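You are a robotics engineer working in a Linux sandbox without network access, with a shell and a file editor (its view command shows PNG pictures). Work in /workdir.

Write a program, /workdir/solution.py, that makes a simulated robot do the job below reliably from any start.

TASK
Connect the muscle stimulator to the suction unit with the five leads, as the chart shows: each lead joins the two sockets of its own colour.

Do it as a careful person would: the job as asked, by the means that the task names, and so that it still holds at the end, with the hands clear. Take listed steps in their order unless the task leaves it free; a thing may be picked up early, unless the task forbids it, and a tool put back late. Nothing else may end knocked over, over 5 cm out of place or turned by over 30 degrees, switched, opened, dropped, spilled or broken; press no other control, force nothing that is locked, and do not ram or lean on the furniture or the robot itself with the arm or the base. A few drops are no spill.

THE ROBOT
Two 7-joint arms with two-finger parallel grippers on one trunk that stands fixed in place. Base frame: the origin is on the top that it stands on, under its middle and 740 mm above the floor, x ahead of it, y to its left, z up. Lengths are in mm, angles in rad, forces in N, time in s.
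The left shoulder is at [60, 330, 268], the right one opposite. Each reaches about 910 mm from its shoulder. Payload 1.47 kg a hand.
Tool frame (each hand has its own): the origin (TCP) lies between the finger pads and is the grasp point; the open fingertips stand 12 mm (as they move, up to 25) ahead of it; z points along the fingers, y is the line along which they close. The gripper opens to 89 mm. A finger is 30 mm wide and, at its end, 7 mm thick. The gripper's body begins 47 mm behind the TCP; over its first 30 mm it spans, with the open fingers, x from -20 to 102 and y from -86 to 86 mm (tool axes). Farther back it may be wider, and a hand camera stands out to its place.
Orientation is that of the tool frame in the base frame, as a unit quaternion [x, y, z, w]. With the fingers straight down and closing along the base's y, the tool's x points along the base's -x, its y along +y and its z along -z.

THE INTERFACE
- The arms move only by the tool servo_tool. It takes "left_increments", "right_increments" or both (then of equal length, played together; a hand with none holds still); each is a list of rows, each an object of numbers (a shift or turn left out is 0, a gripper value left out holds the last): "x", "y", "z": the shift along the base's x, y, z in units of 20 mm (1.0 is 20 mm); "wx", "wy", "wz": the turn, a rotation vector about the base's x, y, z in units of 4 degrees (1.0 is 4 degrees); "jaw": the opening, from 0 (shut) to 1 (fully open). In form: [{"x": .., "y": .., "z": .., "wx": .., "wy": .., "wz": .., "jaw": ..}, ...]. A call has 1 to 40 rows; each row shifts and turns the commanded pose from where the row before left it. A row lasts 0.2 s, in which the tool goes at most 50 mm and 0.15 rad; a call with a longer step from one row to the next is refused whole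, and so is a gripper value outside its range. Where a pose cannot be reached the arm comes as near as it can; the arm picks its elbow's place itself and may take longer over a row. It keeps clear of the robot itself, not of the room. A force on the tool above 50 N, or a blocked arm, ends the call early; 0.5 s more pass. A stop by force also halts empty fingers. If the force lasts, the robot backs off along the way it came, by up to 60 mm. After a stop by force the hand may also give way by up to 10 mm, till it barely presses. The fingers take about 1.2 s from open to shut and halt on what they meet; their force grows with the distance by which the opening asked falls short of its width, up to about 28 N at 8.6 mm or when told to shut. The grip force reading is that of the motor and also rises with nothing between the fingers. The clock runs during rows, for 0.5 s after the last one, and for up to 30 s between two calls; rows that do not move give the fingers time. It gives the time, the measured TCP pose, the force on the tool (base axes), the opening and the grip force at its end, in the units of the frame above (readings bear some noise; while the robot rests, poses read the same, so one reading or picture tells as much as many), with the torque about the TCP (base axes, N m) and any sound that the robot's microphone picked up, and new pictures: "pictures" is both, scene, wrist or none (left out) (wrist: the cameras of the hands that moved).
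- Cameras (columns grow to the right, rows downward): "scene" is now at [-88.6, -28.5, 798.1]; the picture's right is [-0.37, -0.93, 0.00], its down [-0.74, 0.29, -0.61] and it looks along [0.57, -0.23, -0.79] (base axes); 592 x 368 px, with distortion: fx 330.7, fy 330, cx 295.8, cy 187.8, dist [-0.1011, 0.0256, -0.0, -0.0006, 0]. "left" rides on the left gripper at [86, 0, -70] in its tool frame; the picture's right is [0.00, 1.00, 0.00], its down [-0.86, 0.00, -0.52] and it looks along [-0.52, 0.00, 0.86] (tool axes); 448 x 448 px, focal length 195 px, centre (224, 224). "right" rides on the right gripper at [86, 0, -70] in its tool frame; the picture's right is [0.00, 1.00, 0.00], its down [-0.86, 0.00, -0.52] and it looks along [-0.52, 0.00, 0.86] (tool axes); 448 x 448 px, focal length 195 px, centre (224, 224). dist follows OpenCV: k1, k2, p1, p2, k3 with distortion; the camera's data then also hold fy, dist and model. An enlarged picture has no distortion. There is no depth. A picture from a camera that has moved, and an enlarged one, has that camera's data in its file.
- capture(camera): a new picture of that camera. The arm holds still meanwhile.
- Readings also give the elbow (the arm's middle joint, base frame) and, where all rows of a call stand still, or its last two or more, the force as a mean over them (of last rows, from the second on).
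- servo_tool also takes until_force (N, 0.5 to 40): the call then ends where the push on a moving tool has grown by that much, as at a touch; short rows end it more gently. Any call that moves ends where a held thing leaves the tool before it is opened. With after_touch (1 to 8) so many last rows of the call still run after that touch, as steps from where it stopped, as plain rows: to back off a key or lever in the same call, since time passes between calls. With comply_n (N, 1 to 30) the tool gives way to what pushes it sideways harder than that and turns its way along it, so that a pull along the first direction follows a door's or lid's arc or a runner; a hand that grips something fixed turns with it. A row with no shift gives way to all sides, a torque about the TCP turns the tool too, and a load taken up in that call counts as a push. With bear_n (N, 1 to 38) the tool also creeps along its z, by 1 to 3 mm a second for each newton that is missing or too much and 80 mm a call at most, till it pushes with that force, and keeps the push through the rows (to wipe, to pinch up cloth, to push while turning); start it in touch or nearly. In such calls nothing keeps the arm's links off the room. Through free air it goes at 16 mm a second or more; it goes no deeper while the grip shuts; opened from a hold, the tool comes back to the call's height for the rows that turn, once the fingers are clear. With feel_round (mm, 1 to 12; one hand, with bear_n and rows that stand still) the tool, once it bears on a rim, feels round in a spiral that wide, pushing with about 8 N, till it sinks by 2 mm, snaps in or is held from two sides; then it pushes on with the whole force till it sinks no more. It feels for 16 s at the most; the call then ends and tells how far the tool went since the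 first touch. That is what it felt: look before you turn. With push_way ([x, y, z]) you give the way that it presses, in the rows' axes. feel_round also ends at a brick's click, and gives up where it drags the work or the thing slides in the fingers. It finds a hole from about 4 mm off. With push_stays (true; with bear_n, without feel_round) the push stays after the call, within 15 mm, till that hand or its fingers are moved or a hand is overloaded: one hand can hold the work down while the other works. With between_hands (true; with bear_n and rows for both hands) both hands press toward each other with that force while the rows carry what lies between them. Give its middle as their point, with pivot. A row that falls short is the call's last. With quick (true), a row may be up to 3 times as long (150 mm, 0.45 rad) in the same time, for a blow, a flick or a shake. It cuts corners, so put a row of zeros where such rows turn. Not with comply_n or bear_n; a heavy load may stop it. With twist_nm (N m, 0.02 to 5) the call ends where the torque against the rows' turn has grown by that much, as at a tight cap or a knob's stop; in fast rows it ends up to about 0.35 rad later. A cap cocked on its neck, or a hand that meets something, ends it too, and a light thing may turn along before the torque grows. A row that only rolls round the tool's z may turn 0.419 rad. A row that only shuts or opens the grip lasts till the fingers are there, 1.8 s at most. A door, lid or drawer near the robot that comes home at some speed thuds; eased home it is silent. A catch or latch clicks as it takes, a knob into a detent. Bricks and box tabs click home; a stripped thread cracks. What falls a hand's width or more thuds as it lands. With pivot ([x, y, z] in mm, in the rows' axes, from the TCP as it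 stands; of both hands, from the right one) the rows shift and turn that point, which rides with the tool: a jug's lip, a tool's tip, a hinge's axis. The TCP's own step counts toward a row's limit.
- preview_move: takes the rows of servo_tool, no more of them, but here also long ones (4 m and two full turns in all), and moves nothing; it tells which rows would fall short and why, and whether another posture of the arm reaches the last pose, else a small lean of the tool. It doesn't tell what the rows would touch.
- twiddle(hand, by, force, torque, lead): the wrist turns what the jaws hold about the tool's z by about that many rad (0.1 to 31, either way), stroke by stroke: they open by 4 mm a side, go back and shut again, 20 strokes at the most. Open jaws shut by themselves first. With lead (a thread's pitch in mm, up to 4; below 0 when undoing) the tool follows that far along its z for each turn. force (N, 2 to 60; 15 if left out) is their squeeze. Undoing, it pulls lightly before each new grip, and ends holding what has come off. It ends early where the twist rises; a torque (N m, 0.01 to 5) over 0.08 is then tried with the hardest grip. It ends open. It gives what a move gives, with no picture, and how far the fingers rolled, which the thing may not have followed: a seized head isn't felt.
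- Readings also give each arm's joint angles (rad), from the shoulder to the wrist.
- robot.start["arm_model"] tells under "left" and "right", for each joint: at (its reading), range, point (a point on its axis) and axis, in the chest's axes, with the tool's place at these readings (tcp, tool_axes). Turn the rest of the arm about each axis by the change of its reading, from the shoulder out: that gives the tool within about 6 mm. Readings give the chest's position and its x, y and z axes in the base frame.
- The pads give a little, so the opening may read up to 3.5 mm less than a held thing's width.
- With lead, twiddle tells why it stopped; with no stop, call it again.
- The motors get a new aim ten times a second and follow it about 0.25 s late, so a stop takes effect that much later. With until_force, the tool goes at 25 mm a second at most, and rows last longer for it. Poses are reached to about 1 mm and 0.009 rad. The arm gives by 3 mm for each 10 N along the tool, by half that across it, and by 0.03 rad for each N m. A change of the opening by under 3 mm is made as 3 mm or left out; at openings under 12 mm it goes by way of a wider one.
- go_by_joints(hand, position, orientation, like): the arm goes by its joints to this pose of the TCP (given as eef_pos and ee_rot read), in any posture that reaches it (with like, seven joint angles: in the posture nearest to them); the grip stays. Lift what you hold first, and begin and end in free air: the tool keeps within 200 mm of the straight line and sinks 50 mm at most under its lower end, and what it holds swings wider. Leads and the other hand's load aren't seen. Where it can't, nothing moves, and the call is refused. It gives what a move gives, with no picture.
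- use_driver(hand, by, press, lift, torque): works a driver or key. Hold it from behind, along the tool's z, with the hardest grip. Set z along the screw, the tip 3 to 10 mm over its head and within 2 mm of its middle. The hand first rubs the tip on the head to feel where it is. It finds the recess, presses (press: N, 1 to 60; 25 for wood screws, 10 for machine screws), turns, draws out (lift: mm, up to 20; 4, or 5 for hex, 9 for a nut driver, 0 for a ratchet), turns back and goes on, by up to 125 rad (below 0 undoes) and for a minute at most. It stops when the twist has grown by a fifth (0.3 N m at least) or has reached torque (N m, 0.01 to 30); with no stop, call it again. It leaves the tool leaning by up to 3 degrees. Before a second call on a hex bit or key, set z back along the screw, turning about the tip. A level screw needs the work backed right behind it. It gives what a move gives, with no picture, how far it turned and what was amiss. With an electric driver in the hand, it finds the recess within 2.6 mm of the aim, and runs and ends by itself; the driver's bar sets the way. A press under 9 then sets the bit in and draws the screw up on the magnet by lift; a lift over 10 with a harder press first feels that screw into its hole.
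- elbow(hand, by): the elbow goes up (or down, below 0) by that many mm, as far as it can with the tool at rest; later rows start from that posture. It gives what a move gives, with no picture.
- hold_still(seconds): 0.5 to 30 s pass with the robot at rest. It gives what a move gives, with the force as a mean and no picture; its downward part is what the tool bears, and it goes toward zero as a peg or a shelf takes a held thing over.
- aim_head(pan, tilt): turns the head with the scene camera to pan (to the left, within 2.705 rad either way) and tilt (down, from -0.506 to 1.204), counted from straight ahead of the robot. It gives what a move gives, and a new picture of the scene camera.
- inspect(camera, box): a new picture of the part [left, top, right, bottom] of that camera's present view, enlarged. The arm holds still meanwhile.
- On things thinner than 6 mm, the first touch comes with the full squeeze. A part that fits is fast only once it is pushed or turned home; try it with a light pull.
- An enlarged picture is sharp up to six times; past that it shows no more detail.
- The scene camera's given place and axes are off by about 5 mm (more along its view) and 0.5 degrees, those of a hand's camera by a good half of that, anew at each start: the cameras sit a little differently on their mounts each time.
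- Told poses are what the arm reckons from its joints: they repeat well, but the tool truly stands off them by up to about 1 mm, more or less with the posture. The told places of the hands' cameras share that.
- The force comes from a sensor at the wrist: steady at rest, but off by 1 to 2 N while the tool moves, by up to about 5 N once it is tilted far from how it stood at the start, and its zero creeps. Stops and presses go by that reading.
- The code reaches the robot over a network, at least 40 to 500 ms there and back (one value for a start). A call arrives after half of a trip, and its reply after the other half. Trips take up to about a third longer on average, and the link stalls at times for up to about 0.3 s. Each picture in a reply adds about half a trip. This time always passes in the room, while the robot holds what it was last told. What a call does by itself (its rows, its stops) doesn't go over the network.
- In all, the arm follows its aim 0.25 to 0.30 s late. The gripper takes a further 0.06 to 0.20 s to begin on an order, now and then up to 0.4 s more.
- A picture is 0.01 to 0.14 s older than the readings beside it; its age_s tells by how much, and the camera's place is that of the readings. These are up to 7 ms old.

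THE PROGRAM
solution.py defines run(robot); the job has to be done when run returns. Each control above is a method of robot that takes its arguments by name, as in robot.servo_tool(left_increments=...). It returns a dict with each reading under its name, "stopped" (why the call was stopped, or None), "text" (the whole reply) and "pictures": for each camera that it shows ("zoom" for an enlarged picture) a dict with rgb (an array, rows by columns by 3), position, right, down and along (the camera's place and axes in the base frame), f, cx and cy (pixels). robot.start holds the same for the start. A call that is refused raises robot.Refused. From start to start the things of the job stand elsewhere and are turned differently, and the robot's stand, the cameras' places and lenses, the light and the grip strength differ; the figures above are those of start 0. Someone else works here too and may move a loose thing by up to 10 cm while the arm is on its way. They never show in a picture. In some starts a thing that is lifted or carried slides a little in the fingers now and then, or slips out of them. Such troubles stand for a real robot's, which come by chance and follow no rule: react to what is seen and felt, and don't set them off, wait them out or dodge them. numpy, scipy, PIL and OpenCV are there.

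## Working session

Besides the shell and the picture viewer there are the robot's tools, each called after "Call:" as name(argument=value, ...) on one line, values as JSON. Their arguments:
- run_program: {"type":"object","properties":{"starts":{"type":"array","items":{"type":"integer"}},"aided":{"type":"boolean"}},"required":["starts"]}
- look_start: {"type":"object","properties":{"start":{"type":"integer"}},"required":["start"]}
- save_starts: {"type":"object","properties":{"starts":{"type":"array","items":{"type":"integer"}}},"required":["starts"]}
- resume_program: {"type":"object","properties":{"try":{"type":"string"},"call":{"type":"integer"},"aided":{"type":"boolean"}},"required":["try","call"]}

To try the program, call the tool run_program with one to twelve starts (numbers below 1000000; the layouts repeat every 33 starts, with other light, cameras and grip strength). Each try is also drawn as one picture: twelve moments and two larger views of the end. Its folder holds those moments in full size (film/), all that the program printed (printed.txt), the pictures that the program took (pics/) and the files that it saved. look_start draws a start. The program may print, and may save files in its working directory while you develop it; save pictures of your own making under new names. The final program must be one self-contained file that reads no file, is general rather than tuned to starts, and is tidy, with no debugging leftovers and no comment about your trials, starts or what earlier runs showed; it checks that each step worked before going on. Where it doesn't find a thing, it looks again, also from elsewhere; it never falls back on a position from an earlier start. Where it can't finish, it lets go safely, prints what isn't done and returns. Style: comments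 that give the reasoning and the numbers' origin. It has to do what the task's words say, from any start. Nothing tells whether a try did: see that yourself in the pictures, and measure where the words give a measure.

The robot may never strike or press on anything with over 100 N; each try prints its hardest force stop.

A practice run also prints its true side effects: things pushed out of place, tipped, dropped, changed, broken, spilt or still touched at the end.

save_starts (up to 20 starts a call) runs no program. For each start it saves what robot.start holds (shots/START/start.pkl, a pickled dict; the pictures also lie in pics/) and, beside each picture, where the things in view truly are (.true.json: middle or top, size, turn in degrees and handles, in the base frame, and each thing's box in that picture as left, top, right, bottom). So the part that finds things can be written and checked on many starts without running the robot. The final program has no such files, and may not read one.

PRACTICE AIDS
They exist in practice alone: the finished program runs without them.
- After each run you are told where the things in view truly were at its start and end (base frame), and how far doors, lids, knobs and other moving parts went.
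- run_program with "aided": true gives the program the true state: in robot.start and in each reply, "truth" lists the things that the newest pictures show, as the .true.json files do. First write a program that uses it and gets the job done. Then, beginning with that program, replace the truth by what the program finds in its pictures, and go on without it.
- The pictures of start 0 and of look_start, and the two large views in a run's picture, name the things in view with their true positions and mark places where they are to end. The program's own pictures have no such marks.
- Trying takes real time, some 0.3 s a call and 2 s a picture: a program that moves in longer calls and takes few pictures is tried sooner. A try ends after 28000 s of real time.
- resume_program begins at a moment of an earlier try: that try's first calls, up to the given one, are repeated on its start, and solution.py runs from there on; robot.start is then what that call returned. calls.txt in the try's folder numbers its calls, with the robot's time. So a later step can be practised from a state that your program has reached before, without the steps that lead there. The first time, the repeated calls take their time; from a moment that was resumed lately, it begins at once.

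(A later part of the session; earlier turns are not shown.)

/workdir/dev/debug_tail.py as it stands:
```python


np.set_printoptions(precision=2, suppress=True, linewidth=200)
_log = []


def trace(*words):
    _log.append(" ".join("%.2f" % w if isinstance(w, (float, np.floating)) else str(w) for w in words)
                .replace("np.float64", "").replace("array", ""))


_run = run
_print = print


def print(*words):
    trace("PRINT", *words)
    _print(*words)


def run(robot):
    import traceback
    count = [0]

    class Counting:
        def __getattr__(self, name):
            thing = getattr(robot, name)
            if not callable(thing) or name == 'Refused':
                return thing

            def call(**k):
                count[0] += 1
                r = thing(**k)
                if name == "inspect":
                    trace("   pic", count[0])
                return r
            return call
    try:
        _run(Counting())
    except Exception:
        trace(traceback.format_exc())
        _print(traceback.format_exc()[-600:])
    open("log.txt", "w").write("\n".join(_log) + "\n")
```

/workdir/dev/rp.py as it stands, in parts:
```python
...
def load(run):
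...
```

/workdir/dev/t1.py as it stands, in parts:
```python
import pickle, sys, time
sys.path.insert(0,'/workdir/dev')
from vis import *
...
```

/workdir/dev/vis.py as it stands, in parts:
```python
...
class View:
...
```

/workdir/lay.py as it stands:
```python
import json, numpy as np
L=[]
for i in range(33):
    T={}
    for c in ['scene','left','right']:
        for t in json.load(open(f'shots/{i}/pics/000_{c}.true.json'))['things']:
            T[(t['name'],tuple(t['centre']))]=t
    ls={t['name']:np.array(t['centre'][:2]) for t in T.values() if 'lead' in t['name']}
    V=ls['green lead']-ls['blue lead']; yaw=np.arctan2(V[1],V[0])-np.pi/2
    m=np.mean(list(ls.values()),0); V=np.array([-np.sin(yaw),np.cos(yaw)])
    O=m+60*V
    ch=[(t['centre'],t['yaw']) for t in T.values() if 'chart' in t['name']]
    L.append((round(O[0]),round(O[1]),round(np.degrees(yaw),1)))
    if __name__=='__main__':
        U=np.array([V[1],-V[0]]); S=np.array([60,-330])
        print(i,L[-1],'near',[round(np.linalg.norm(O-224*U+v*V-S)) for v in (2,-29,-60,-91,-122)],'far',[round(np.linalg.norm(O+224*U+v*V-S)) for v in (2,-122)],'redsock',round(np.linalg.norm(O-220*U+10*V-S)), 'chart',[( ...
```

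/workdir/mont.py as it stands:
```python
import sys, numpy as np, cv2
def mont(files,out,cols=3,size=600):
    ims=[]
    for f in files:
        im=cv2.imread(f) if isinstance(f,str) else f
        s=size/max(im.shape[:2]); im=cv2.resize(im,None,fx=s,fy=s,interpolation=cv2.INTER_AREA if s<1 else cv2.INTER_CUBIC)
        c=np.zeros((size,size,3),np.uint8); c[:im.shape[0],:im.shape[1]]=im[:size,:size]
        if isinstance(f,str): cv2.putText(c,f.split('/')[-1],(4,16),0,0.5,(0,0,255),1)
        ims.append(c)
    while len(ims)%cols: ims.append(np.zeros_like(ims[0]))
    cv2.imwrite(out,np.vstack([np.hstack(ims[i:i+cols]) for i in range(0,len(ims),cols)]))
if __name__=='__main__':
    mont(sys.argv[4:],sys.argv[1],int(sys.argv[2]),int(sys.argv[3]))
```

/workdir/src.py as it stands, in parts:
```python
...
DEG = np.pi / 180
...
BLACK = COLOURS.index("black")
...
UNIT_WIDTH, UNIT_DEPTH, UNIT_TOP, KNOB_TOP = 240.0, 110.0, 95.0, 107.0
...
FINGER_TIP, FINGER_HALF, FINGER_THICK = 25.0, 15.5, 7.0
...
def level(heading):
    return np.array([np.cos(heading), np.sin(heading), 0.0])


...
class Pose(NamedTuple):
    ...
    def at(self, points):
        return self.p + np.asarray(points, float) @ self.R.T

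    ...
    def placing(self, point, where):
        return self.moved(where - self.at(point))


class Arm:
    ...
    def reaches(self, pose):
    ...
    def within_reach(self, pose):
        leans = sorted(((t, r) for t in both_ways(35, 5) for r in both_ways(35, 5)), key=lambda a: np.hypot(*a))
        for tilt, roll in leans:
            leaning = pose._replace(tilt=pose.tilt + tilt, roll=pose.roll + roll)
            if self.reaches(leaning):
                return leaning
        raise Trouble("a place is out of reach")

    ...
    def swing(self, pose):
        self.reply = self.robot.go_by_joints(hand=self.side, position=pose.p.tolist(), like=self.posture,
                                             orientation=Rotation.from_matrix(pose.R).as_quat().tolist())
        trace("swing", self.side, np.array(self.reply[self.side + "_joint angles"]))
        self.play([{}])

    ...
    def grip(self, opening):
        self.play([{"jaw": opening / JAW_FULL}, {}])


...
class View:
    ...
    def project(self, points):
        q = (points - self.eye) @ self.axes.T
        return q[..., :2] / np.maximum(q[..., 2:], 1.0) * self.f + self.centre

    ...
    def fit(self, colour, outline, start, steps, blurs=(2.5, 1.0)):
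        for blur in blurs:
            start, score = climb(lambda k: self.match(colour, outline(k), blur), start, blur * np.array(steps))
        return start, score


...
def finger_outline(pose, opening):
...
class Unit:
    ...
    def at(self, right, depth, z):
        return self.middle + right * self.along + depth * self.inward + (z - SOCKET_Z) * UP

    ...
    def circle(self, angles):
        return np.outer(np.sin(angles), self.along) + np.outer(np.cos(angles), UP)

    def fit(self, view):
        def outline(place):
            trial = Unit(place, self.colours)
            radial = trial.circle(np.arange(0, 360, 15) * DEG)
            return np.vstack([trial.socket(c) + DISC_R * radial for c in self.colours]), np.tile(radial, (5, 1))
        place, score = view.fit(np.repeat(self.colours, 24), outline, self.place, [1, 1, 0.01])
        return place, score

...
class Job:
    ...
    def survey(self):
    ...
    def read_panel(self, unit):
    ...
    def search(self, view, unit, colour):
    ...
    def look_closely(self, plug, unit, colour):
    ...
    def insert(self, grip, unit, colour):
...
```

```bash
cd /workdir && grep -n -m1 PRINT runs/021_start14/log.txt; n=$(grep -n -m1 PRINT runs/021_start14/log.txt | cut -d: -f1); sed -n "$((n-22)),$((n+12))p" runs/021_start14/log.txt | sed 's/  */ /g' | cut -c1-170; echo; n=$(grep -n -m1 PRINT runs/021_start19/log.txt | cut -d: -f1); sed -n "$((n-22)),$((n+6))p" runs/021_start19/log.txt | sed 's/  */ /g' | cut -c1-170
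```

```text
200:PRINT Trouble: the right arm does not get to its place.
down [0.29 0.25 0.61] [ 0.3 -0.1 -0.7]
shut 14.00 27.90 [ 0.2 -0.1 -0.6]
 pic 168
in hand [ 0.14 -0.15 -0.03] -0.10 0.56
socket [ 0.6 -0.56] 0.97
seat [80.53 19.95 0. ]
heard snap
stopped right stopped in row 15 (right hand): the force on the tool change [ 1.8 -1.6 -1.6]
push True 6.53
== plug_in 1 green 387.70
 pic 174
panel [ 1.58 -2.39 0. ] 0.63
depths [8.9 0.63 8.88 0.63 8.76 0.03 7.56 0.64 5.48 0.07]
hold [ 590.46 -207.84 118.36] [ -9.09 6. -20. ]
stopped left stopped in row 11 (left hand): the force on the tool changed [ 0.1 -0.1 1.3]
held [-11.9 13.8 32. ] [ 1.34 -0.36 2.04] [ 0.61 0.96 0.22 1.02 0.08 0.89 -2.62]
 pic 180
panel [ 0.06 -0.1 -0. ] 0.63
depths [8.55 0.63 9.08 0.64 5.52 0.03 8.22 0.64 6.27 0.06]
off 53.55 [ 2.88 -0.36 -3.06 1.79 -0.02 0.97 3.06]
off 51.97 [ 2.87 -0.36 -3.06 1.8 -0.02 0.96 3.06]
off 50.62 [ 2.86 -0.37 -3.05 1.8 -0.01 0.96 3.06]
PRINT Trouble: the right arm does not get to its place.
== plug_in 1 green 416.50
 pic 187
panel [ 0.5 -0.54 -0. ] 0.63
depths [8.81 0.63 9.04 0.64 8.28 0.03 7.8 0.65 9.13 0.06]
off 53.54 [ 2.87 -0.36 -3.05 1.79 -0.02 0.97 3.06]
off 51.46 [ 2.87 -0.37 -3.05 1.79 -0.02 0.96 3.06]
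off 49.48 [ 2.86 -0.37 -3.05 1.8 -0.01 0.95 3.06]
PRINT Trouble: the right arm does not get to its place.
== plug_in 1 green 431.10
 pic 194
panel [ 0.43 -0.72 -0. ] 0.62
depths [8.94 0.63 9.14 0.64 5.85 0.03 8.05 0.65 9.35 0.06]

down [-0.15 0.07 0.31] [-0.1 -0.4 0. ]
shut 13.90 27.80 [ 0. -0.4 -0.2]
 pic 169
in hand [0.83 0.46 0.27] 0.29 0.61
socket [ 1.15 -2.17] 0.95
seat [90.77 19.92 0. ]
heard snap
stopped right stopped in row 16 (right hand): the force on the tool change [-1.3 -2.3 1.3]
push True 10.03
== plug_in 1 green 314.30
 pic 175
panel [ 1.9 -1.66 -0. ] 0.61
depths [2.79 0.51 9.21 0.64 8.7 0.03 8.96 0.64 8.62 0.08]
hold [564.54 -84.07 118.49] [ 0.61 0. -20. ]
stopped left stopped in row 11 (left hand): the force on the tool changed [0.3 0.1 0.1]
held [-15. 12.7 32.7] [ 1.66 -0.73 0.71] [ 0.58 0.6 0.04 1.61 0.38 0.76 -2.78]
 pic 181
panel [-0.25 0.21 0. ] 0.61
depths [2.6 0.51 9.35 0.63 8.43 0.03 9. 0.63 8.45 0.08]
off 57.16 [ 3.06 -0.35 -3. 1.8 -0.04 0.96 3.06]
off 55.19 [ 3.05 -0.35 -3. 1.81 -0.04 0.96 3.06]
off 52.76 [ 3.04 -0.36 -3. 1.81 -0.02 0.96 3.07]
PRINT Trouble: the right arm does not get to its place.
== plug_in 1 green 335.60
 pic 188
panel [ 0.56 -0.69 -0. ] 0.61
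depths [2.8 0.51 9.28 0.62 8.35 0.03 8.85 0.64 8.64 0.07]
off 58.03 [ 3.06 -0.35 -3. 1.8 -0.04 0.97 3.06]
off 55.03 [ 3.05 -0.36 -3. 1.79 -0.04 0.98 3.06]
```

```bash
cd /workdir && for r in 29 9 6 19; do echo "--- $r"; grep -v -e '  pic' -e '^stopped left' runs/021_start$r/log.txt | sed 's/  */ /g; s/stopped right stopped in row/row/; s/(right hand): the force on the tool chang//' | grep -B3 -A11 '^push False' | grep -v -e '^plug' -e '^others' -e '^grasp' -e '^down' -e '^shut' -e '^socket'| cut -c1-130; done
```

```text
--- 29
seat [124.8 20.08 0. ]
row 23 e [ 1. -0.7 -1.2]
push False 5.35
behind 6.50 [124.8 0. 0. ]
row 25 e [ 0.5 -0.7 -0.9]
pressed 28 False 5.10
row 36 e [ 0.5 0.6 -1.9]
pressed 38 False 16.46
== plug_in 0 black 169.10
panel [ 1.75 -1.8 -0. ] 0.71
depths [8.6 0.03 8.33 0.03 8.17 0.67 8.64 0.03 8.58 0.07]
hold [ 420.82 -250.33 118.49] [ 34.73 0. -20. ]
held [-7. 14.6 31.2] [ 1.48 -2.27 0.31] [ 0.74 0.64 0.33 1.62 -0.38 0.56 -1.28]
panel [ 0.02 -0.41 -0. ] 0.70
--
seat [121.15 19.79 -20. ]
row 27 e [ 1.2 -0.5 -1.6]
push False 6.92
behind 6.00 [121.15 0. -10. ]
row 27 e [ 2.2 -1.3 -1.1]
pressed 28 False 6.08
row 29 e [ 4.1 0. -3.5]
pressed 38 False 9.30
== plug_in 0 red 472.20
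panel [ 1.8 -2.15 -0. ] 0.66
depths [8.58 0.03 8.07 0.64 8.45 0.67 9.73 0.62 9.72 0.82]
hold [ 425.37 -255.57 118.49] [ 34.49 0. -20. ]
held [-9.3 15.5 32.3] [ 1.63 -2.33 0.21] [ 0.69 0.68 0.39 1.58 -0.45 0.58 -1.24]
panel [-0.01 -0.26 0. ] 0.65
--- 9
seat [102.29 4.98 10. ]
row 12 e [ 0.7 4.4 -1.2]
push False 5.45
behind 6.00 [102.29 0. 10. ]
heard snap
row 14 e [-0.4 1.1 0. ]
pressed 28 True 8.66
panel [ 0.89 -1.25 -0. ] 0.67
depths [8. 0.65 8.8 0.66 8.35 0.64 8.83 0.64 9.33 0.79]
panel [ 0.08 -0.52 -0. ] 0.67
depths [8.85 0.66 7.67 0.63 8.89 0.63 8.95 0.66 9.41 0.82]
PRINT All ten plugs are home.
--- 6
seat [104.04 -0.24 0. ]
row 13 e [ 0.4 -1.2 -0.5]
push False 4.41
behind 6.70 [104.04 0. 0. ]
row 12 e [0.4 0.8 0. ]
pressed 28 False 3.87
heard snap
row 17 e [-0.6 2.7 -0.9]
pressed 38 True 11.70
== plug_in 1 yellow 227.60
panel [ 1.57 -1.68 0. ] 0.71
depths [5.49 0.03 8.96 0.66 8.08 0.03 7.97 0.67 8.9 0.06]
hold [ 645.32 -109.21 118.49] [ 14.14 0. -20. ]
held [-12.6 11. 32.1] [ 2.08 -1.79 0.71] [ 0.45 0.87 0.21 1.19 0.12 0.83 -2.4 ]
--
seat [104.03 5.16 0. ]
row 24 e [-1.4 2. 0.9]
push False 6.75
behind 6.00 [104.03 0. 0. ]
heard snap
row 28 e [ 0.1 -0.1 0.8]
pressed 28 True 8.55
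== plug_in 1 black 429.20
panel [ 1.04 -1.1 -0. ] 0.65
depths [9.1 0.67 9.06 0.65 9.26 0.63 8.51 0.65 8.7 0.06]
--- 19
seat [90.97 0.15 0. ]
row 14 e [ 0.3 0.5 -0.2]
push False 2.34
behind 7.60 [90.97 0. 0. ]
row 20 e [ 0.4 1.1 -0.8]
pressed 28 False 7.12
row 19 e [ 0.8 -0.8 -0.3]
pressed 38 False 8.02
== lay_out 1 green 230.60
panel [ 0.7 -0.54 -0.01] 0.63
depths [1.83 0.5 8.99 0.64 8.46 0.03 8.98 0.64 8.81 0.07]
aside [ 2.79 -114.27 0. ]
--
seat [89.93 0.29 0. ]
row 21 e [ 1.2 -0.7 -1. ]
push False 6.59
behind 6.50 [89.93 0. 0. ]
heard snap
row 27 e [-0.1 -1. -0.4]
pressed 28 True 11.14
== plug_in 1 black 528.80
panel [ 0.83 -1.05 -0. ] 0.59
depths [4.21 0.58 9.26 0.66 8.75 0.63 8.92 0.63 8.35 0.07]
```

```bash
cd /workdir && cat mkexp.sh mk.sh; cat dev/exp_head.py; cat dev/rp.py; cp src.py dev/src_v3.py
```

```text
#!/bin/sh
cd /workdir && cat src.py dev/exp_head.py "$1" dev/debug_tail.py > solution.py && python3 -c "import solution"
#!/bin/sh
cd /workdir && cat src.py dev/debug_tail.py > solution.py && python3 -c "import solution"


def restore(robot, shift, places, holding=None):
    robot.start["pictures"] = robot.capture(camera="right")["pictures"]
    job = Job(robot)
    job.shift = np.array(shift, float)
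    job.units = [Unit(places[0], [0, 1, 3, 2, 4]), Unit(places[1], [1, 0, 2, 3, 4])]
    job.holding = None if holding is None else job.units[holding]
    return job


def S0(robot, holding=0):
    return restore(robot, [-2.85, 0.82, 2.95], [[339.3, -190.6, 0.1325], [597.23, -155.5, 0.1325]], holding)


def far_plugs(job):
    unit = job.units[1]
    view = job.overview(unit, 30)
    mid = (job.units[0].middle + unit.middle) / 2 - 35.5 * unit.inward
    for c in range(5):
        for p in job.plugs_in(view, c, view.eye, 300):
            d = p.centre - mid
            print(COLOURS[c], "u %.0f v %.0f head %.0f score %.2f" % (d @ unit.along, d @ unit.inward, np.degrees(p.heading - unit.place[2]), p.score))


def seat_it(job, unit, colour, grip):
    arm = job.right
    socket = unit.socket(colour)
    view = job.look_at(socket - 18 * unit.inward, 130)
    seen, score = job.regard(view, colour, grip)
    socket, score = unit.socket_in(view, colour)
    grip = grip._replace(centre=grip.centre + [0, seen.centre[1], 0])
    seat = job.seat_pose(unit, socket, grip)
    arm.go(seat.moved(-(PIN + 3) * unit.inward), tolerance=0.8)
    t = arm.reply["t"]
    arm.move(seat.moved(22 * unit.inward), step=1.2, until_force=22)
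    print([(k, v) for k, v in arm.reply.items() if not k.startswith(("left", "right", "chest", "text", "pictures", "head "))])
    view = job.look_at(socket - 18 * unit.inward, 130)
    print("depth", unit.depth_of(view, colour), "tool", (arm.pose.at(grip.centre) - socket) @ unit.inward + 23)
    job.regard(view, colour, grip)
    arm.grip(JAW_AJAR)
    arm.go(arm.pose.backed(50))
    unit.plugged.add(colour)
import sys, glob, json, re, numpy as np, cv2
sys.path.insert(0,'/workdir')
from mont import mont
def load(run):
    files=sorted(glob.glob(f'/workdir/runs/{run}/pics/*_zoom.png'),key=lambda f:int(f.split('/')[-1].split('_')[0]))
    L=open(f'/workdir/runs/{run}/log.txt').read().split('\n')
    idx=[i for i,l in enumerate(L) if l.startswith('   pic')]
    out=[]
    for n,(f,i) in enumerate(zip(files,idx)):
        j=json.load(open(f[:-3]+'json'))
        pic={k:(np.array(v) if isinstance(v,list) else v) for k,v in j.items()}
        pic['rgb']=cv2.cvtColor(cv2.imread(f),cv2.COLOR_BGR2RGB); pic['label']=L[i+1]; pic['n']=n; pic['line']=i
        out.append(pic)
    m=[l for l in L if l.startswith('calibrate')]
    shift=np.array(re.findall(r'-?\d+\.?\d*',m[-1])[:3],float) if m else None
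    return out,shift,L
def show(pics,out,cols=4,size=400):
    ims=[]
    for p in pics:
        im=cv2.cvtColor(p['rgb'],cv2.COLOR_RGB2BGR).copy(); cv2.putText(im,'%d %s'%(p['n'],p['label'][:8]),(4,16),0,0.55,(255,0,255),1); ims.append(im)
    mont(ims,out,cols,size)
if __name__=='__main__':
    pics,_,_=load(sys.argv[1]); a=sys.argv[4:]
    sel=[pics[int(k)] for k in a] if a[0].isdigit() else [p for p in pics if p['label'].startswith(tuple(a))]
    show(sel,'/workdir/v/a.png',int(sys.argv[2]),int(sys.argv[3]))
```

```bash
cd /workdir && cat > dev/exp_head.py <<'EOF'


def restore(robot, shift, places, holding=None):
    robot.start["pictures"] = robot.capture(camera="right")["pictures"]
    job = Job(robot)
    job.shift = np.array(shift, float)
    job.units = [Unit(places[0], [0, 1, 3, 2, 4]), Unit(places[1], [1, 0, 2, 3, 4])]
    job.holding = None if holding is None else job.units[holding]
    return job
EOF
cat > dev/e20.py <<'EOF'


def run(robot):
    import pickle
    job = Job(robot)
    shots = []

    def look(box):
        r = robot.inspect(camera="right", box=box)
        shots.append(dict(pic=r["pictures"]["zoom"], pose=tuple(job.right.pose), width=job.right.width, box=box, truth=r.get("truth")))
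        return View(r["pictures"]["zoom"], job.shift)
    job.look = look
    try:
        job.units = job.survey()
        job.right.grip(0)
        job.look([149, 198, 299, 348])
        near = job.units[0]
        job.right.swing(job.right.within_reach(Pose(near.at(-30, -60, 210), near.heading, 5 * DEG)))
        view = job.read_panel(near)
        plug, view = job.search(view, near, 3)
        job.look_closely(plug, near, 3)
    finally:
        pickle.dump(shots, open("shots.pkl", "wb"))
EOF
./mkexp.sh dev/e20.py
```

```text
(no output)
```

Call:
run_program(starts=[16,100,101,102,103,104,105,106], aided=true)

```text
start 16: the program ran to its end; ended at 25 s after 17 calls; force stops 0; side effects: none; picture: runs/022_start16/film.png
truly, at the start (base frame, mm): red lead middle [502.0, -279.0, 13.0]; red plug middle [276.0, -311.0, 17.0], turned 99.0 degrees; red plug middle [729.0, -247.0, 17.0], turned 99.0 degrees; yellow lead middle [493.0, -218.0, 13.0]; yellow plug middle [267.0, -249.0, 17.0], turned 98.0 degrees; yellow plug middle [720.0, -186.0, 17.0], turned -83.0 degrees; blue lead middle [507.0, -310.0, 13.0]; blue plug middle [280.0, -341.0, 17.0], turned 100.0 degrees; blue plug middle [733.0, -278.0, 17.0], turned -83.0 degrees; green lead middle [489.0, -187.0, 13.0]; green plug middle [263.0, -219.0, 17.0], turned 98.0 degrees; green plug middle [716.0, -155.0, 17.0], turned -82.0 degrees; black lead middle [497.0, -248.0, 13.0]; black plug middle [271.0, -280.0, 17.0], turned 102.0 degrees; black plug middle [725.0, -216.0, 17.0], turned -83.0 degrees; wiring chart middle [404.0, 152.0, 133.0], turned 1.0 degrees
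truly, at the end (base frame, mm): red lead middle [502.0, -279.0, 13.0]; red plug middle [276.0, -311.0, 17.0], turned 99.0 degrees; yellow lead middle [493.0, -218.0, 13.0]; yellow plug middle [267.0, -249.0, 17.0], turned 98.0 degrees; yellow plug middle [720.0, -186.0, 17.0], turned -83.0 degrees; blue lead middle [507.0, -310.0, 13.0]; blue plug middle [280.0, -341.0, 17.0], turned 100.0 degrees; blue plug middle [733.0, -278.0, 17.0], turned -83.0 degrees; green lead middle [489.0, -187.0, 13.0]; green plug middle [263.0, -219.0, 17.0], turned 98.0 degrees; black lead middle [497.0, -248.0, 13.0]; black plug middle [271.0, -280.0, 17.0], turned 102.0 degrees; muscle stimulator middle [348.0, -118.0, 59.0], turned 8.0 degrees; electrotherapy board middle [490.0, -189.0, 5.0], turned 8.0 degrees; wiring chart middle [404.0, 152.0, 133.0], turned 1.0 degrees; suction unit middle [606.0, -81.0, 59.0], turned 8.0 degrees

start 100: the program ran to its end; ended at 26 s after 17 calls; force stops 0; side effects: none; picture: runs/022_start100/film.png
truly, at the start (base frame, mm): red lead middle [403.0, -416.0, 13.0]; red plug middle [177.0, -381.0, 17.0], turned 82.0 degrees; red plug middle [629.0, -452.0, 17.0], turned 82.0 degrees; yellow lead middle [413.0, -355.0, 13.0]; yellow plug middle [187.0, -319.0, 17.0], turned 81.0 degrees; yellow plug middle [639.0, -391.0, 17.0], turned -100.0 degrees; blue lead middle [399.0, -447.0, 13.0]; blue plug middle [173.0, -411.0, 17.0], turned -103.0 degrees; blue plug middle [624.0, -483.0, 17.0], turned -100.0 degrees; green lead middle [418.0, -324.0, 13.0]; green plug middle [192.0, -289.0, 17.0], turned 81.0 degrees; green plug middle [644.0, -360.0, 17.0], turned -99.0 degrees; black lead middle [408.0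, -385.0, 13.0]; black plug middle [182.0, -350.0, 17.0], turned -130.0 degrees; black plug middle [634.0, -421.0, 17.0], turned -100.0 degrees; wiring chart middle [440.0, 7.0, 133.0], turned -14.0 degrees
truly, at the end (base frame, mm): red lead middle [403.0, -416.0, 13.0]; red plug middle [177.0, -381.0, 17.0], turned 82.0 degrees; red plug middle [629.0, -452.0, 17.0], turned 82.0 degrees; yellow lead middle [413.0, -355.0, 13.0]; yellow plug middle [187.0, -319.0, 17.0], turned 81.0 degrees; yellow plug middle [639.0, -391.0, 17.0], turned -100.0 degrees; blue lead middle [399.0, -447.0, 13.0]; blue plug middle [173.0, -411.0, 17.0], turned -103.0 degrees; blue plug middle [624.0, -483.0, 17.0], turned -100.0 degrees; green lead middle [418.0, -324.0, 13.0]; green plug middle [192.0, -289.0, 17.0], turned 81.0 degrees; green plug middle [644.0, -360.0, 17.0], turned -99.0 degrees; black lead middle [408.0, -385.0, 13.0]; black plug middle [182.0, -350.0, 17.0], turned -130.0 degrees; black plug middle [634.0, -421.0, 17.0], turned -100.0 degrees; muscle stimulator middle [303.0, -217.0, 59.0], turned -9.0 degrees

start 101: the program ran to its end; ended at 22 s after 17 calls; force stops 0; side effects: none; picture: runs/022_start101/film.png
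truly, at the start (base frame, mm): red lead middle [425.0, -411.0, 13.0]; red plug middle [198.0, -383.0, 17.0], turned 83.0 degrees; red plug middle [652.0, -440.0, 17.0], turned 84.0 degrees; yellow lead middle [432.0, -350.0, 13.0]; yellow plug middle [206.0, -321.0, 17.0], turned 83.0 degrees; yellow plug middle [660.0, -378.0, 17.0], turned -98.0 degrees; blue lead middle [421.0, -442.0, 13.0]; blue plug middle [194.0, -413.0, 17.0], turned 85.0 degrees; blue plug middle [648.0, -471.0, 17.0], turned -98.0 degrees; green lead middle [437.0, -319.0, 13.0]; green plug middle [210.0, -290.0, 17.0], turned 83.0 degrees; green plug middle [663.0, -348.0, 17.0], turned -97.0 degrees; black lead middle [428.0, -380.0, 13.0]; black plug middle [202.0, -352.0, 17.0], turned 87.0 degrees; black plug middle [656.0, -409.0, 17.0], turned -98.0 degrees; wiring chart middle [433.0, 13.0, 133.0], turned -17.0 degrees
truly, at the end (base frame, mm): red lead middle [425.0, -411.0, 13.0]; red plug middle [198.0, -383.0, 17.0], turned 83.0 degrees; red plug middle [652.0, -440.0, 17.0], turned 84.0 degrees; yellow lead middle [432.0, -350.0, 13.0]; yellow plug middle [206.0, -321.0, 17.0], turned 83.0 degrees; yellow plug middle [660.0, -378.0, 17.0], turned -98.0 degrees; blue lead middle [421.0, -442.0, 13.0]; blue plug middle [194.0, -413.0, 17.0], turned 85.0 degrees; blue plug middle [648.0, -471.0, 17.0], turned -98.0 degrees; green lead middle [437.0, -319.0, 13.0]; green plug middle [210.0, -290.0, 17.0], turned 83.0 degrees; green plug middle [663.0, -348.0, 17.0], turned -97.0 degrees; black lead middle [428.0, -380.0, 13.0]; black plug middle [202.0, -352.0, 17.0], turned 87.0 degrees; black plug middle [656.0, -409.0, 17.0], turned -98.0 degrees; muscle stimulator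 middle [319.0, -215.0, 59.0], turned -7.0 degrees

start 102: the program ran to its end; ended at 21 s after 17 calls; force stops 0; side effects: none; picture: runs/022_start102/film.png
truly, at the start (base frame, mm): red lead middle [452.0, -433.0, 13.0]; red plug middle [223.0, -434.0, 17.0], turned 91.0 degrees; red plug middle [681.0, -432.0, 17.0], turned 91.0 degrees; yellow lead middle [451.0, -371.0, 13.0]; yellow plug middle [223.0, -372.0, 17.0], turned 91.0 degrees; yellow plug middle [680.0, -370.0, 17.0], turned -91.0 degrees; blue lead middle [452.0, -464.0, 13.0]; blue plug middle [223.0, -464.0, 17.0], turned -94.0 degrees; blue plug middle [681.0, -463.0, 17.0], turned -91.0 degrees; green lead middle [452.0, -340.0, 13.0]; green plug middle [223.0, -341.0, 17.0], turned 91.0 degrees; black lead middle [451.0, -401.0, 13.0]; black plug middle [223.0, -402.0, 17.0], turned -121.0 degrees; black plug middle [681.0, -401.0, 17.0], turned -91.0 degrees; wiring chart middle [487.0, -58.0, 133.0], turned -1.0 degrees; suction unit middle [581.0, -251.0, 59.0], turned 0.0 degrees
truly, at the end (base frame, mm): red lead middle [452.0, -433.0, 13.0]; red plug middle [223.0, -434.0, 17.0], turned 91.0 degrees; red plug middle [681.0, -432.0, 17.0], turned 91.0 degrees; yellow lead middle [451.0, -371.0, 13.0]; yellow plug middle [223.0, -372.0, 17.0], turned 91.0 degrees; yellow plug middle [680.0, -370.0, 17.0], turned -91.0 degrees; blue lead middle [452.0, -464.0, 13.0]; blue plug middle [223.0, -464.0, 17.0], turned -94.0 degrees; blue plug middle [681.0, -463.0, 17.0], turned -91.0 degrees; green lead middle [452.0, -340.0, 13.0]; green plug middle [223.0, -341.0, 17.0], turned 91.0 degrees; black lead middle [451.0, -401.0, 13.0]; black plug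 middle [223.0, -402.0, 17.0], turned -121.0 degrees; black plug middle [681.0, -401.0, 17.0], turned -91.0 degrees; wiring chart middle [487.0, -58.0, 133.0], turned -1.0 degrees; muscle stimulator middle [321.0, -252.0, 59.0], turned 0.0 degrees

start 103: the program ran to its end; ended at 23 s after 17 calls; force stops 0; side effects: none; picture: runs/022_start103/film.png
truly, at the start (base frame, mm): red lead middle [479.0, -250.0, 13.0]; red plug middle [256.0, -301.0, 17.0], turned 103.0 degrees; red plug middle [702.0, -200.0, 17.0], turned 103.0 degrees; yellow lead middle [465.0, -190.0, 13.0]; yellow plug middle [242.0, -240.0, 17.0], turned 103.0 degrees; yellow plug middle [689.0, -140.0, 17.0], turned -78.0 degrees; blue lead middle [486.0, -281.0, 13.0]; blue plug middle [263.0, -331.0, 17.0], turned -82.0 degrees; blue plug middle [709.0, -230.0, 17.0], turned -78.0 degrees; green lead middle [459.0, -159.0, 13.0]; green plug middle [235.0, -210.0, 17.0], turned 103.0 degrees; green plug middle [682.0, -110.0, 17.0], turned -78.0 degrees; black lead middle [472.0, -220.0, 13.0]; black plug middle [249.0, -270.0, 17.0], turned -109.0 degrees; black plug middle [695.0, -170.0, 17.0], turned -79.0 degrees; wiring chart middle [401.0, 113.0, 133.0], turned 15.0 degrees
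truly, at the end (base frame, mm): red lead middle [479.0, -250.0, 13.0]; red plug middle [256.0, -301.0, 17.0], turned 103.0 degrees; red plug middle [702.0, -200.0, 17.0], turned 103.0 degrees; yellow lead middle [465.0, -190.0, 13.0]; yellow plug middle [242.0, -240.0, 17.0], turned 103.0 degrees; yellow plug middle [689.0, -140.0, 17.0], turned -78.0 degrees; blue lead middle [486.0, -281.0, 13.0]; blue plug middle [263.0, -331.0, 17.0], turned -82.0 degrees; blue plug middle [709.0, -230.0, 17.0], turned -78.0 degrees; green lead middle [459.0, -159.0, 13.0]; green plug middle [235.0, -210.0, 17.0], turned 103.0 degrees; green plug middle [682.0, -110.0, 17.0], turned -78.0 degrees; black lead middle [472.0, -220.0, 13.0]; black plug middle [249.0, -270.0, 17.0], turned -109.0 degrees; black plug middle [695.0, -170.0, 17.0], turned -79.0 degrees; muscle stimulator middle [312.0, -102.0, 59.0], turned 13.0 degrees

start 104: the program ran to its end; ended at 24 s after 18 calls; force stops 0; side effects: none; picture: runs/022_start104/film.png
truly, at the start (base frame, mm): red lead middle [405.0, -477.0, 13.0]; red plug middle [178.0, -447.0, 17.0], turned 83.0 degrees; red plug middle [632.0, -506.0, 17.0], turned 84.0 degrees; yellow lead middle [413.0, -415.0, 13.0]; yellow plug middle [186.0, -385.0, 17.0], turned 83.0 degrees; yellow plug middle [640.0, -445.0, 17.0], turned -99.0 degrees; blue lead middle [401.0, -508.0, 13.0]; blue plug middle [174.0, -477.0, 17.0], turned 85.0 degrees; blue plug middle [628.0, -537.0, 17.0], turned -99.0 degrees; green lead middle [417.0, -384.0, 13.0]; green plug middle [190.0, -354.0, 17.0], turned 83.0 degrees; black lead middle [409.0, -445.0, 13.0]; black plug middle [182.0, -416.0, 17.0], turned 86.0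 degrees; black plug middle [636.0, -476.0, 17.0], turned -98.0 degrees; wiring chart middle [479.0, -113.0, 133.0], turned -10.0 degrees; muscle stimulator middle [300.0, -280.0, 59.0], turned -8.0 degrees
truly, at the end (base frame, mm): red lead middle [405.0, -477.0, 13.0]; red plug middle [178.0, -447.0, 17.0], turned 83.0 degrees; red plug middle [632.0, -506.0, 17.0], turned 84.0 degrees; yellow lead middle [413.0, -415.0, 13.0]; yellow plug middle [186.0, -385.0, 17.0], turned 83.0 degrees; blue lead middle [401.0, -508.0, 13.0]; blue plug middle [174.0, -477.0, 17.0], turned 85.0 degrees; blue plug middle [628.0, -537.0, 17.0], turned -99.0 degrees; green lead middle [417.0, -384.0, 13.0]; green plug middle [190.0, -354.0, 17.0], turned 83.0 degrees; black lead middle [409.0, -445.0, 13.0]; black plug middle [182.0, -416.0, 17.0], turned 86.0 degrees; black plug middle [636.0, -476.0, 17.0], turned -98.0 degrees; muscle stimulator middle [300.0, -280.0, 59.0], turned -8.0 degrees; wiring chart middle [479.0, -113.0, 133.0], turned -10.0 degrees; electrotherapy board middle [417.0, -386.0, 5.0], turned -8.0 degrees

start 105: the program ran to its end; ended at 24 s after 17 calls; force stops 0; side effects: none; picture: runs/022_start105/film.png
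truly, at the start (base frame, mm): red lead middle [550.0, -359.0, 13.0]; red plug middle [328.0, -415.0, 17.0], turned 105.0 degrees; red plug middle [772.0, -302.0, 17.0], turned 105.0 degrees; yellow lead middle [534.0, -299.0, 13.0]; yellow plug middle [313.0, -355.0, 17.0], turned 105.0 degrees; yellow plug middle [756.0, -242.0, 17.0], turned -77.0 degrees; blue lead middle [558.0, -389.0, 13.0]; blue plug middle [336.0, -445.0, 17.0], turned 106.0 degrees; blue plug middle [779.0, -332.0, 17.0], turned -77.0 degrees; green lead middle [527.0, -268.0, 13.0]; green plug middle [305.0, -325.0, 17.0], turned 105.0 degrees; black lead middle [542.0, -328.0, 13.0]; black plug middle [320.0, -385.0, 17.0], turned 108.0 degrees; black plug middle [764.0, -272.0, 17.0], turned -77.0 degrees; wiring chart middle [406.0, 16.0, 133.0], turned 8.0 degrees; muscle stimulator middle [379.0, -215.0, 59.0], turned 14.0 degrees
truly, at the end (base frame, mm): red lead middle [550.0, -359.0, 13.0]; red plug middle [328.0, -415.0, 17.0], turned 105.0 degrees; red plug middle [772.0, -302.0, 17.0], turned 105.0 degrees; yellow lead middle [534.0, -299.0, 13.0]; yellow plug middle [313.0, -355.0, 17.0], turned 105.0 degrees; blue lead middle [558.0, -389.0, 13.0]; blue plug middle [336.0, -445.0, 17.0], turned 106.0 degrees; blue plug middle [779.0, -332.0, 17.0], turned -77.0 degrees; green lead middle [527.0, -268.0, 13.0]; green plug middle [305.0, -325.0, 17.0], turned 105.0 degrees; black lead middle [542.0, -328.0, 13.0]; black plug middle [320.0, -385.0, 17.0], turned 108.0 degrees; black plug middle [764.0, -272.0, 17.0], turned -77.0 degrees; muscle stimulator middle [379.0, -215.0, 59.0], turned 14.0 degrees; wiring chart middle [406.0, 16.0, 133.0], turned 8.0 degrees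; electrotherapy board middle [527.0, -270.0, 5.0], turned 14.0 degrees

start 106: the program ran to its end; ended at 21 s after 17 calls; force stops 0; side effects: none; picture: runs/022_start106/film.png
truly, at the start (base frame, mm): red lead middle [490.0, -283.0, 13.0]; red plug middle [267.0, -330.0, 17.0], turned 102.0 degrees; red plug middle [714.0, -236.0, 17.0], turned 102.0 degrees; yellow lead middle [477.0, -222.0, 13.0]; yellow plug middle [254.0, -269.0, 17.0], turned 102.0 degrees; yellow plug middle [702.0, -175.0, 17.0], turned -79.0 degrees; blue lead middle [497.0, -313.0, 13.0]; blue plug middle [273.0, -360.0, 17.0], turned -83.0 degrees; blue plug middle [721.0, -266.0, 17.0], turned -79.0 degrees; green lead middle [471.0, -192.0, 13.0]; green plug middle [248.0, -239.0, 17.0], turned 102.0 degrees; green plug middle [695.0, -145.0, 17.0], turned -78.0 degrees; black lead middle [484.0, -252.0, 13.0]; black plug middle [260.0, -299.0, 17.0], turned -110.0 degrees; black plug middle [708.0, -205.0, 17.0], turned -80.0 degrees; muscle stimulator middle [326.0, -132.0, 59.0], turned 12.0 degrees
truly, at the end (base frame, mm): red lead middle [490.0, -283.0, 13.0]; red plug middle [267.0, -330.0, 17.0], turned 102.0 degrees; red plug middle [714.0, -236.0, 17.0], turned 102.0 degrees; yellow lead middle [477.0, -222.0, 13.0]; yellow plug middle [254.0, -269.0, 17.0], turned 102.0 degrees; yellow plug middle [702.0, -175.0, 17.0], turned -79.0 degrees; blue lead middle [497.0, -313.0, 13.0]; blue plug middle [273.0, -360.0, 17.0], turned -83.0 degrees; blue plug middle [721.0, -266.0, 17.0], turned -79.0 degrees; green lead middle [471.0, -192.0, 13.0]; green plug middle [248.0, -239.0, 17.0], turned 102.0 degrees; green plug middle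 [695.0, -145.0, 17.0], turned -78.0 degrees; black lead middle [484.0, -252.0, 13.0]; black plug middle [260.0, -299.0, 17.0], turned -110.0 degrees; black plug middle [708.0, -205.0, 17.0], turned -80.0 degrees; muscle stimulator middle [326.0, -132.0, 59.0], turned 12.0 degrees
```

```bash
cd /workdir; for r in runs/022_*; do echo $r $(grep -e calibrate -e '^plug' $r/log.txt | sed 's/  */ /g'); done
cat > dev/t10.py <<'EOF'
import sys; sys.path.insert(0,'/workdir'); sys.path.insert(0,'/workdir/dev')
import pickle, glob
from src import *
from mont import mont
np.set_printoptions(precision=2,suppress=True,linewidth=200)
ims=[]
for r in sorted(glob.glob('runs/022_*')):
    S=pickle.load(open(r+'/shots.pkl','rb'))
    s=[s for s in S if s['box']==[99,198,349,448]][0]
    v=View(s['pic'],np.zeros(3)); pose=Pose(*s['pose'])
    points,outward=finger_outline(pose,s['width'])
    shift,score=v.fit(BLACK,lambda k:(points-k@v.axes,outward),np.zeros(3),[1,1,1],(4,2,1))
    im=cv2.cvtColor(s['pic']['rgb'],cv2.COLOR_RGB2BGR).copy()
    for q in v.project(points-shift@v.axes): cv2.circle(im,tuple(np.round(q).astype(int)),1,(255,0,255),-1)
    cv2.putText(im,r[-8:]+' %.2f'%score,(4,16),0,0.55,(255,0,255),1)
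    ims.append(im)
mont(ims,'v/a.png',4,448)
EOF
python3 dev/t10.py
```

```text
runs/022_start100 calibrate [ 0.29 -0.58 -1.32] 1.00 plug [ 171.32 -410.53] 171.20 0.80 near [(([ 172.04, -411.53]), (171.0), (0.8049874901771545))]
runs/022_start101 calibrate [-0.92 4.19 2.4 ] 1.00 plug [ 195.56 -413.35] 173.14 0.83 near [(([ 194.52, -412.88]), (173.0), (0.8432168364524841))]
runs/022_start102 calibrate [-1.93 0.56 -5.33] 1.00 plug [ 222.55 -463.29] 180.29 0.81 near [(([ 223.99, -464.53]), (180.0), (0.8292438983917236))]
runs/022_start103 calibrate [ 0.69 -0.18 -0.94] 0.93 plug [ 263.28 -329.76] 192.72 0.81 near [(([ 263.13, -330.98]), (193.0), (0.8306341767311096))]
runs/022_start104 calibrate [-3.56 0.48 3.34] 1.00 plug [ 173.59 -476.23] 172.66 0.83 near [(([ 173.56, -477.8 ]), (173.0), (0.8460614085197449))]
runs/022_start105 calibrate [-1. 2.07 -0.83] 0.96 plug [ 336.3 -444.5] 194.36 0.82 near [(([ 336.66, -445.33]), (195.0), (0.8442762494087219))]
runs/022_start106 calibrate [ 1.04 -0.72 5.93] 0.98 plug [ 273.58 -359.51] 191.51 0.82 near [(([ 273.4 , -359.17]), (192.0), (0.8450406789779663))]
runs/022_start16 calibrate [ 1.35 -0.2 7.05] 0.98 plug [ 278.5 -341.3] 187.73 0.84 near [(([ 280.87, -341.68]), (188.0), (0.8479962348937988))]
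```

View /workdir/v/a.png

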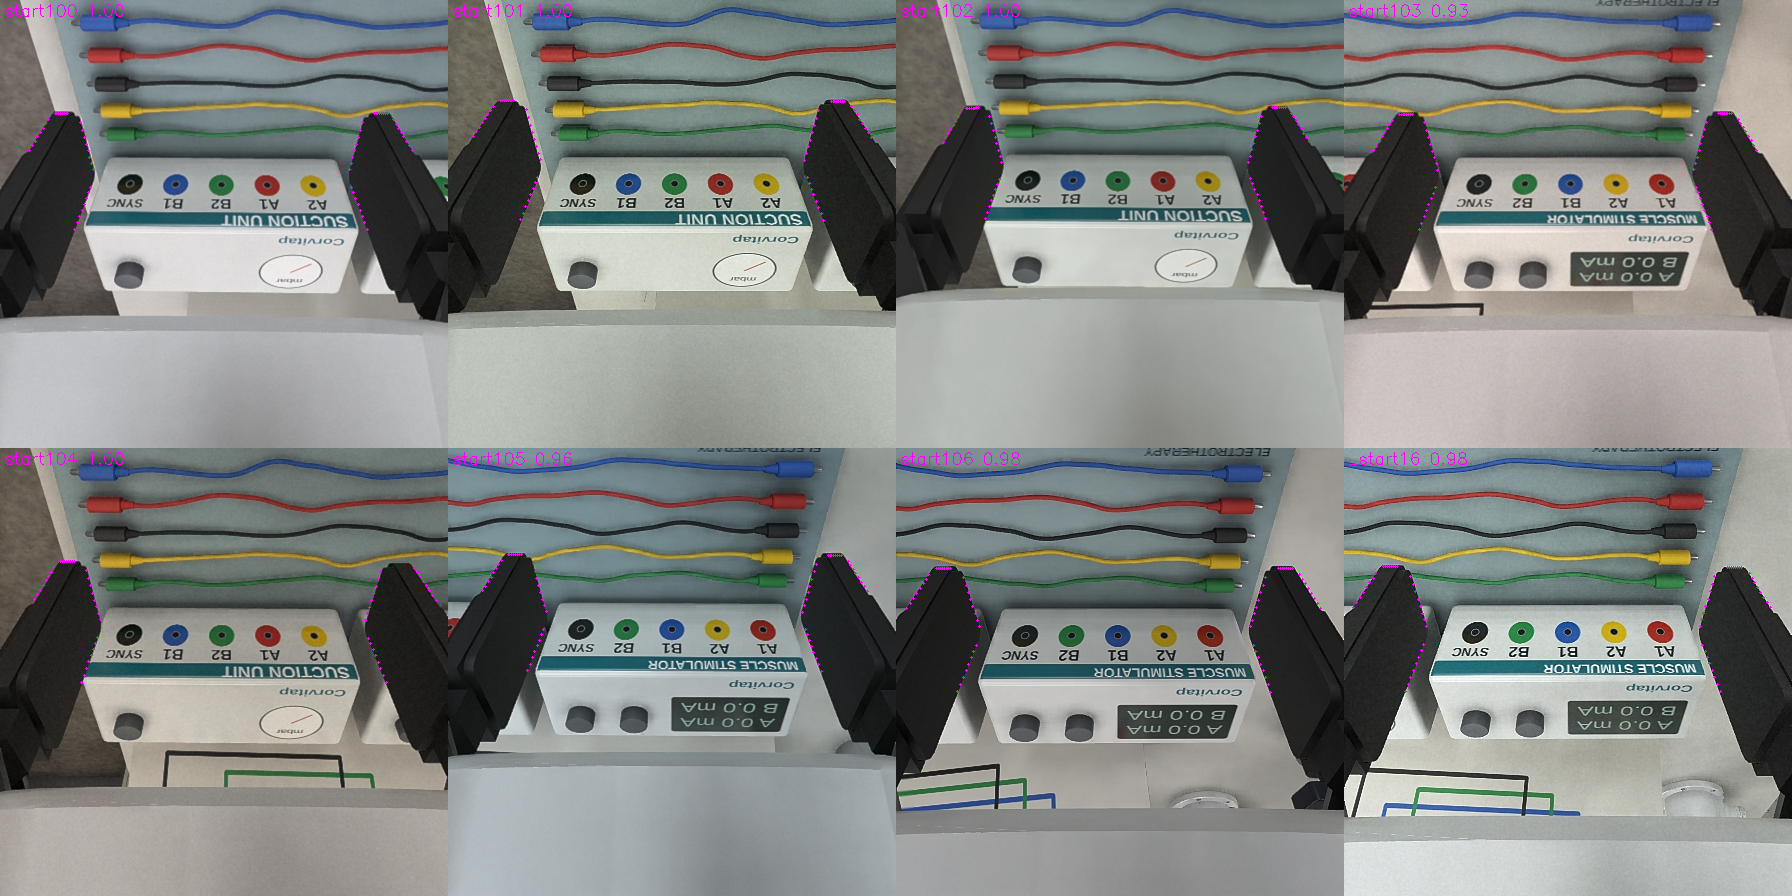

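```bash
cd /workdir && cat > dev/t11.py <<'EOF'
import sys; sys.path.insert(0,'/workdir')
import pickle, time
from src import *
from lay import L
class R: start=pickle.load(open('shots/0/start.pkl','rb'))
job=Job(R)
for i,(x,y,yaw) in enumerate(L):
    a=yaw*DEG; O=np.array([x,y,0.]); U,V=level(a),level(a+90*DEG)
    job.units=[Unit(np.r_[(O+s*130*U+35.5*V)[:2],a],c) for s,c in ((-1,[0,1,3,2,4]),(1,[1,0,2,3,4]))]
    out=[]
    for unit in job.units:
        for off in (-88,0,88):
            ts=[t for t in range(0,60,2) if job.left.reaches(Pose(np.zeros(3), unit.place[2], t * DEG, -20 * DEG).placing((0, 0, FINGER_TIP), unit.at(off, 88, UNIT_TOP)))]
            out.append(str(ts[0]) if ts else 'X')
    print('%d(%d,%d,%d): %s'%(i,x,y,yaw,' '.join(out)),end=' | ' if i%3<2 else '\n')
EOF
python3 dev/t11.py; grep -h '^held' runs/021_start{14,29,19}/log.txt | sed 's/  */ /g' | cut -c1-110
```

```text
0(472,-207,7): 0 0 0 0 0 0 | 1(417,-326,-8): 0 0 0 0 2 22 | 2(436,-321,-7): 0 0 0 0 2 24
3(452,-342,0): 0 0 0 0 2 22 | 4(459,-161,12): 0 0 0 0 0 0 | 5(417,-386,-7): 0 0 0 0 12 40
6(527,-270,14): 0 0 0 0 0 6 | 7(471,-194,12): 0 0 0 0 0 0 | 8(473,-298,10): 0 0 0 0 0 4
9(454,-219,12): 0 0 0 0 0 0 | 10(483,-165,6): 0 0 0 0 0 0 | 11(503,-228,12): 0 0 0 0 0 0
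12(481,-215,13): 0 0 0 0 0 0 | 13(427,-307,-5): 0 0 0 0 0 16 | 14(418,-306,-9): 0 0 0 0 0 20
15(483,-242,7): 0 0 0 0 0 2 | 16(489,-189,8): 0 0 0 0 0 0 | 17(473,-194,14): 0 0 0 0 0 0
18(470,-263,2): 0 0 0 0 0 8 | 19(411,-213,1): 0 0 0 0 0 0 | 20(494,-218,4): 0 0 0 0 0 4
21(477,-272,5): 0 0 0 0 0 8 | 22(462,-219,10): 0 0 0 0 0 0 | 23(446,-221,1): 0 0 0 0 0 0
24(462,-188,12): 0 0 0 0 0 0 | 25(475,-305,8): 0 0 0 0 0 8 | 26(491,-250,7): 0 0 0 0 0 4
27(424,-285,0): 0 0 0 0 0 4 | 28(460,-142,9): 0 0 0 0 0 0 | 29(583,-293,35): 0 0 0 0 0 0
30(496,-253,10): 0 0 0 0 0 2 | 31(469,-167,8): 0 0 0 0 0 0 | 32(486,-111,15): 0 0 0 0 0 0
held [-9.2 12.7 31.9] [ 0.36 -0.81 0.71] [ 0.82 0.29 0.2 2.11 0.38 0.51 -2.61]
held [-12.1 11.9 31.8] [ 1.69 -0.83 1.66] [ 0.67 0.95 0.1 1.03 0.24 0.93 -2.69]
held [-8.8 14.5 33.3] [ 2.09 -2.33 0.61] [ 0.72 0.31 0.3 2.09 0.31 0.51 -2.57]
held [-10.5 10.8 31.9] [ 1.11 -2.94 1.66] [ 0.63 0.98 0.18 0.99 0.14 0.93 -2.65]
held [-9.2 13.6 31.6] [ 0.4 -0.54 0.81] [ 0.67 0.33 0.35 2.08 0.26 0.52 -2.54]
held [-11.9 13.8 32. ] [ 1.34 -0.36 2.04] [ 0.61 0.96 0.22 1.02 0.08 0.89 -2.62]
held [-7.4 11.4 31.1] [ 1.54 -0.81 0.51] [ 0.62 0.35 0.4 2.06 0.23 0.51 -2.52]
held [-13. 12.3 32. ] [0.83 0.2 2.44] [ 0.59 0.96 0.27 1.05 0.01 0.83 -2.58]
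held [-7. 13.9 30.7] [ 1.55 -1.78 0.21] [ 0.77 0.63 0.3 1.64 -0.35 0.55 -1.29]
held [-13.9 12.4 32.8] [ 3.35 -2.78 0.11] [ 0.43 0.76 0.26 1.41 -0.07 0.64 -1.9 ]
held [-7. 14.6 31.2] [ 1.48 -2.27 0.31] [ 0.74 0.64 0.33 1.62 -0.38 0.56 -1.28]
held [-14.7 12.9 33.2] [ 2.95 -2.83 0.11] [ 0.4 0.77 0.29 1.41 -0.07 0.65 -1.97]
held [-8.3 14.2 31.6] [ 1.99 -4.32 0.21] [ 0.73 0.67 0.35 1.59 -0.4 0.58 -1.27]
held [-14.1 12.8 32.5] [ 3.54 -2.54 0.11] [ 0.38 0.79 0.32 1.38 -0.11 0.67 -1.95]
held [-9.3 15.5 32.3] [ 1.63 -2.33 0.21] [ 0.69 0.68 0.39 1.58 -0.45 0.58 -1.24]
held [-11.6 11.3 31.3] [ 3.83 -2.85 0.21] [ 0.33 0.81 0.4 1.36 -0.19 0.68 -1.91]
held [-10.9 13.1 32.1] [ 0.97 -0.59 0.81] [ 0.83 0.05 0.2 2.44 0.47 0.38 -2.52]
held [-14.2 11.2 32.2] [ 2.04 -1.53 0.91] [ 0.62 0.57 -0.01 1.65 0.45 0.75 -2.81]
held [-8.1 14.4 32.7] [ 0.85 -0.39 0.81] [ 0.79 0.05 0.23 2.43 0.46 0.39 -2.52]
held [-14.7 10.7 31.5] [ 0.79 -1.23 0.91] [ 0.6 0.58 0.02 1.63 0.41 0.76 -2.8 ]
held [-6.4 11.1 29.9] [ 0.77 -0.32 0.81] [ 0.76 0.07 0.26 2.41 0.44 0.39 -2.51]
held [-15. 12.7 32.7] [ 1.66 -0.73 0.71] [ 0.58 0.6 0.04 1.61 0.38 0.76 -2.78]
held [-6.3 10.8 29.4] [ 1.32 -0.76 0.81] [ 0.72 0.08 0.29 2.4 0.44 0.39 -2.51]
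held [-14.3 12.4 32.8] [ 2.03 -0.8 0.81] [ 0.55 0.61 0.08 1.58 0.36 0.77 -2.77]
```

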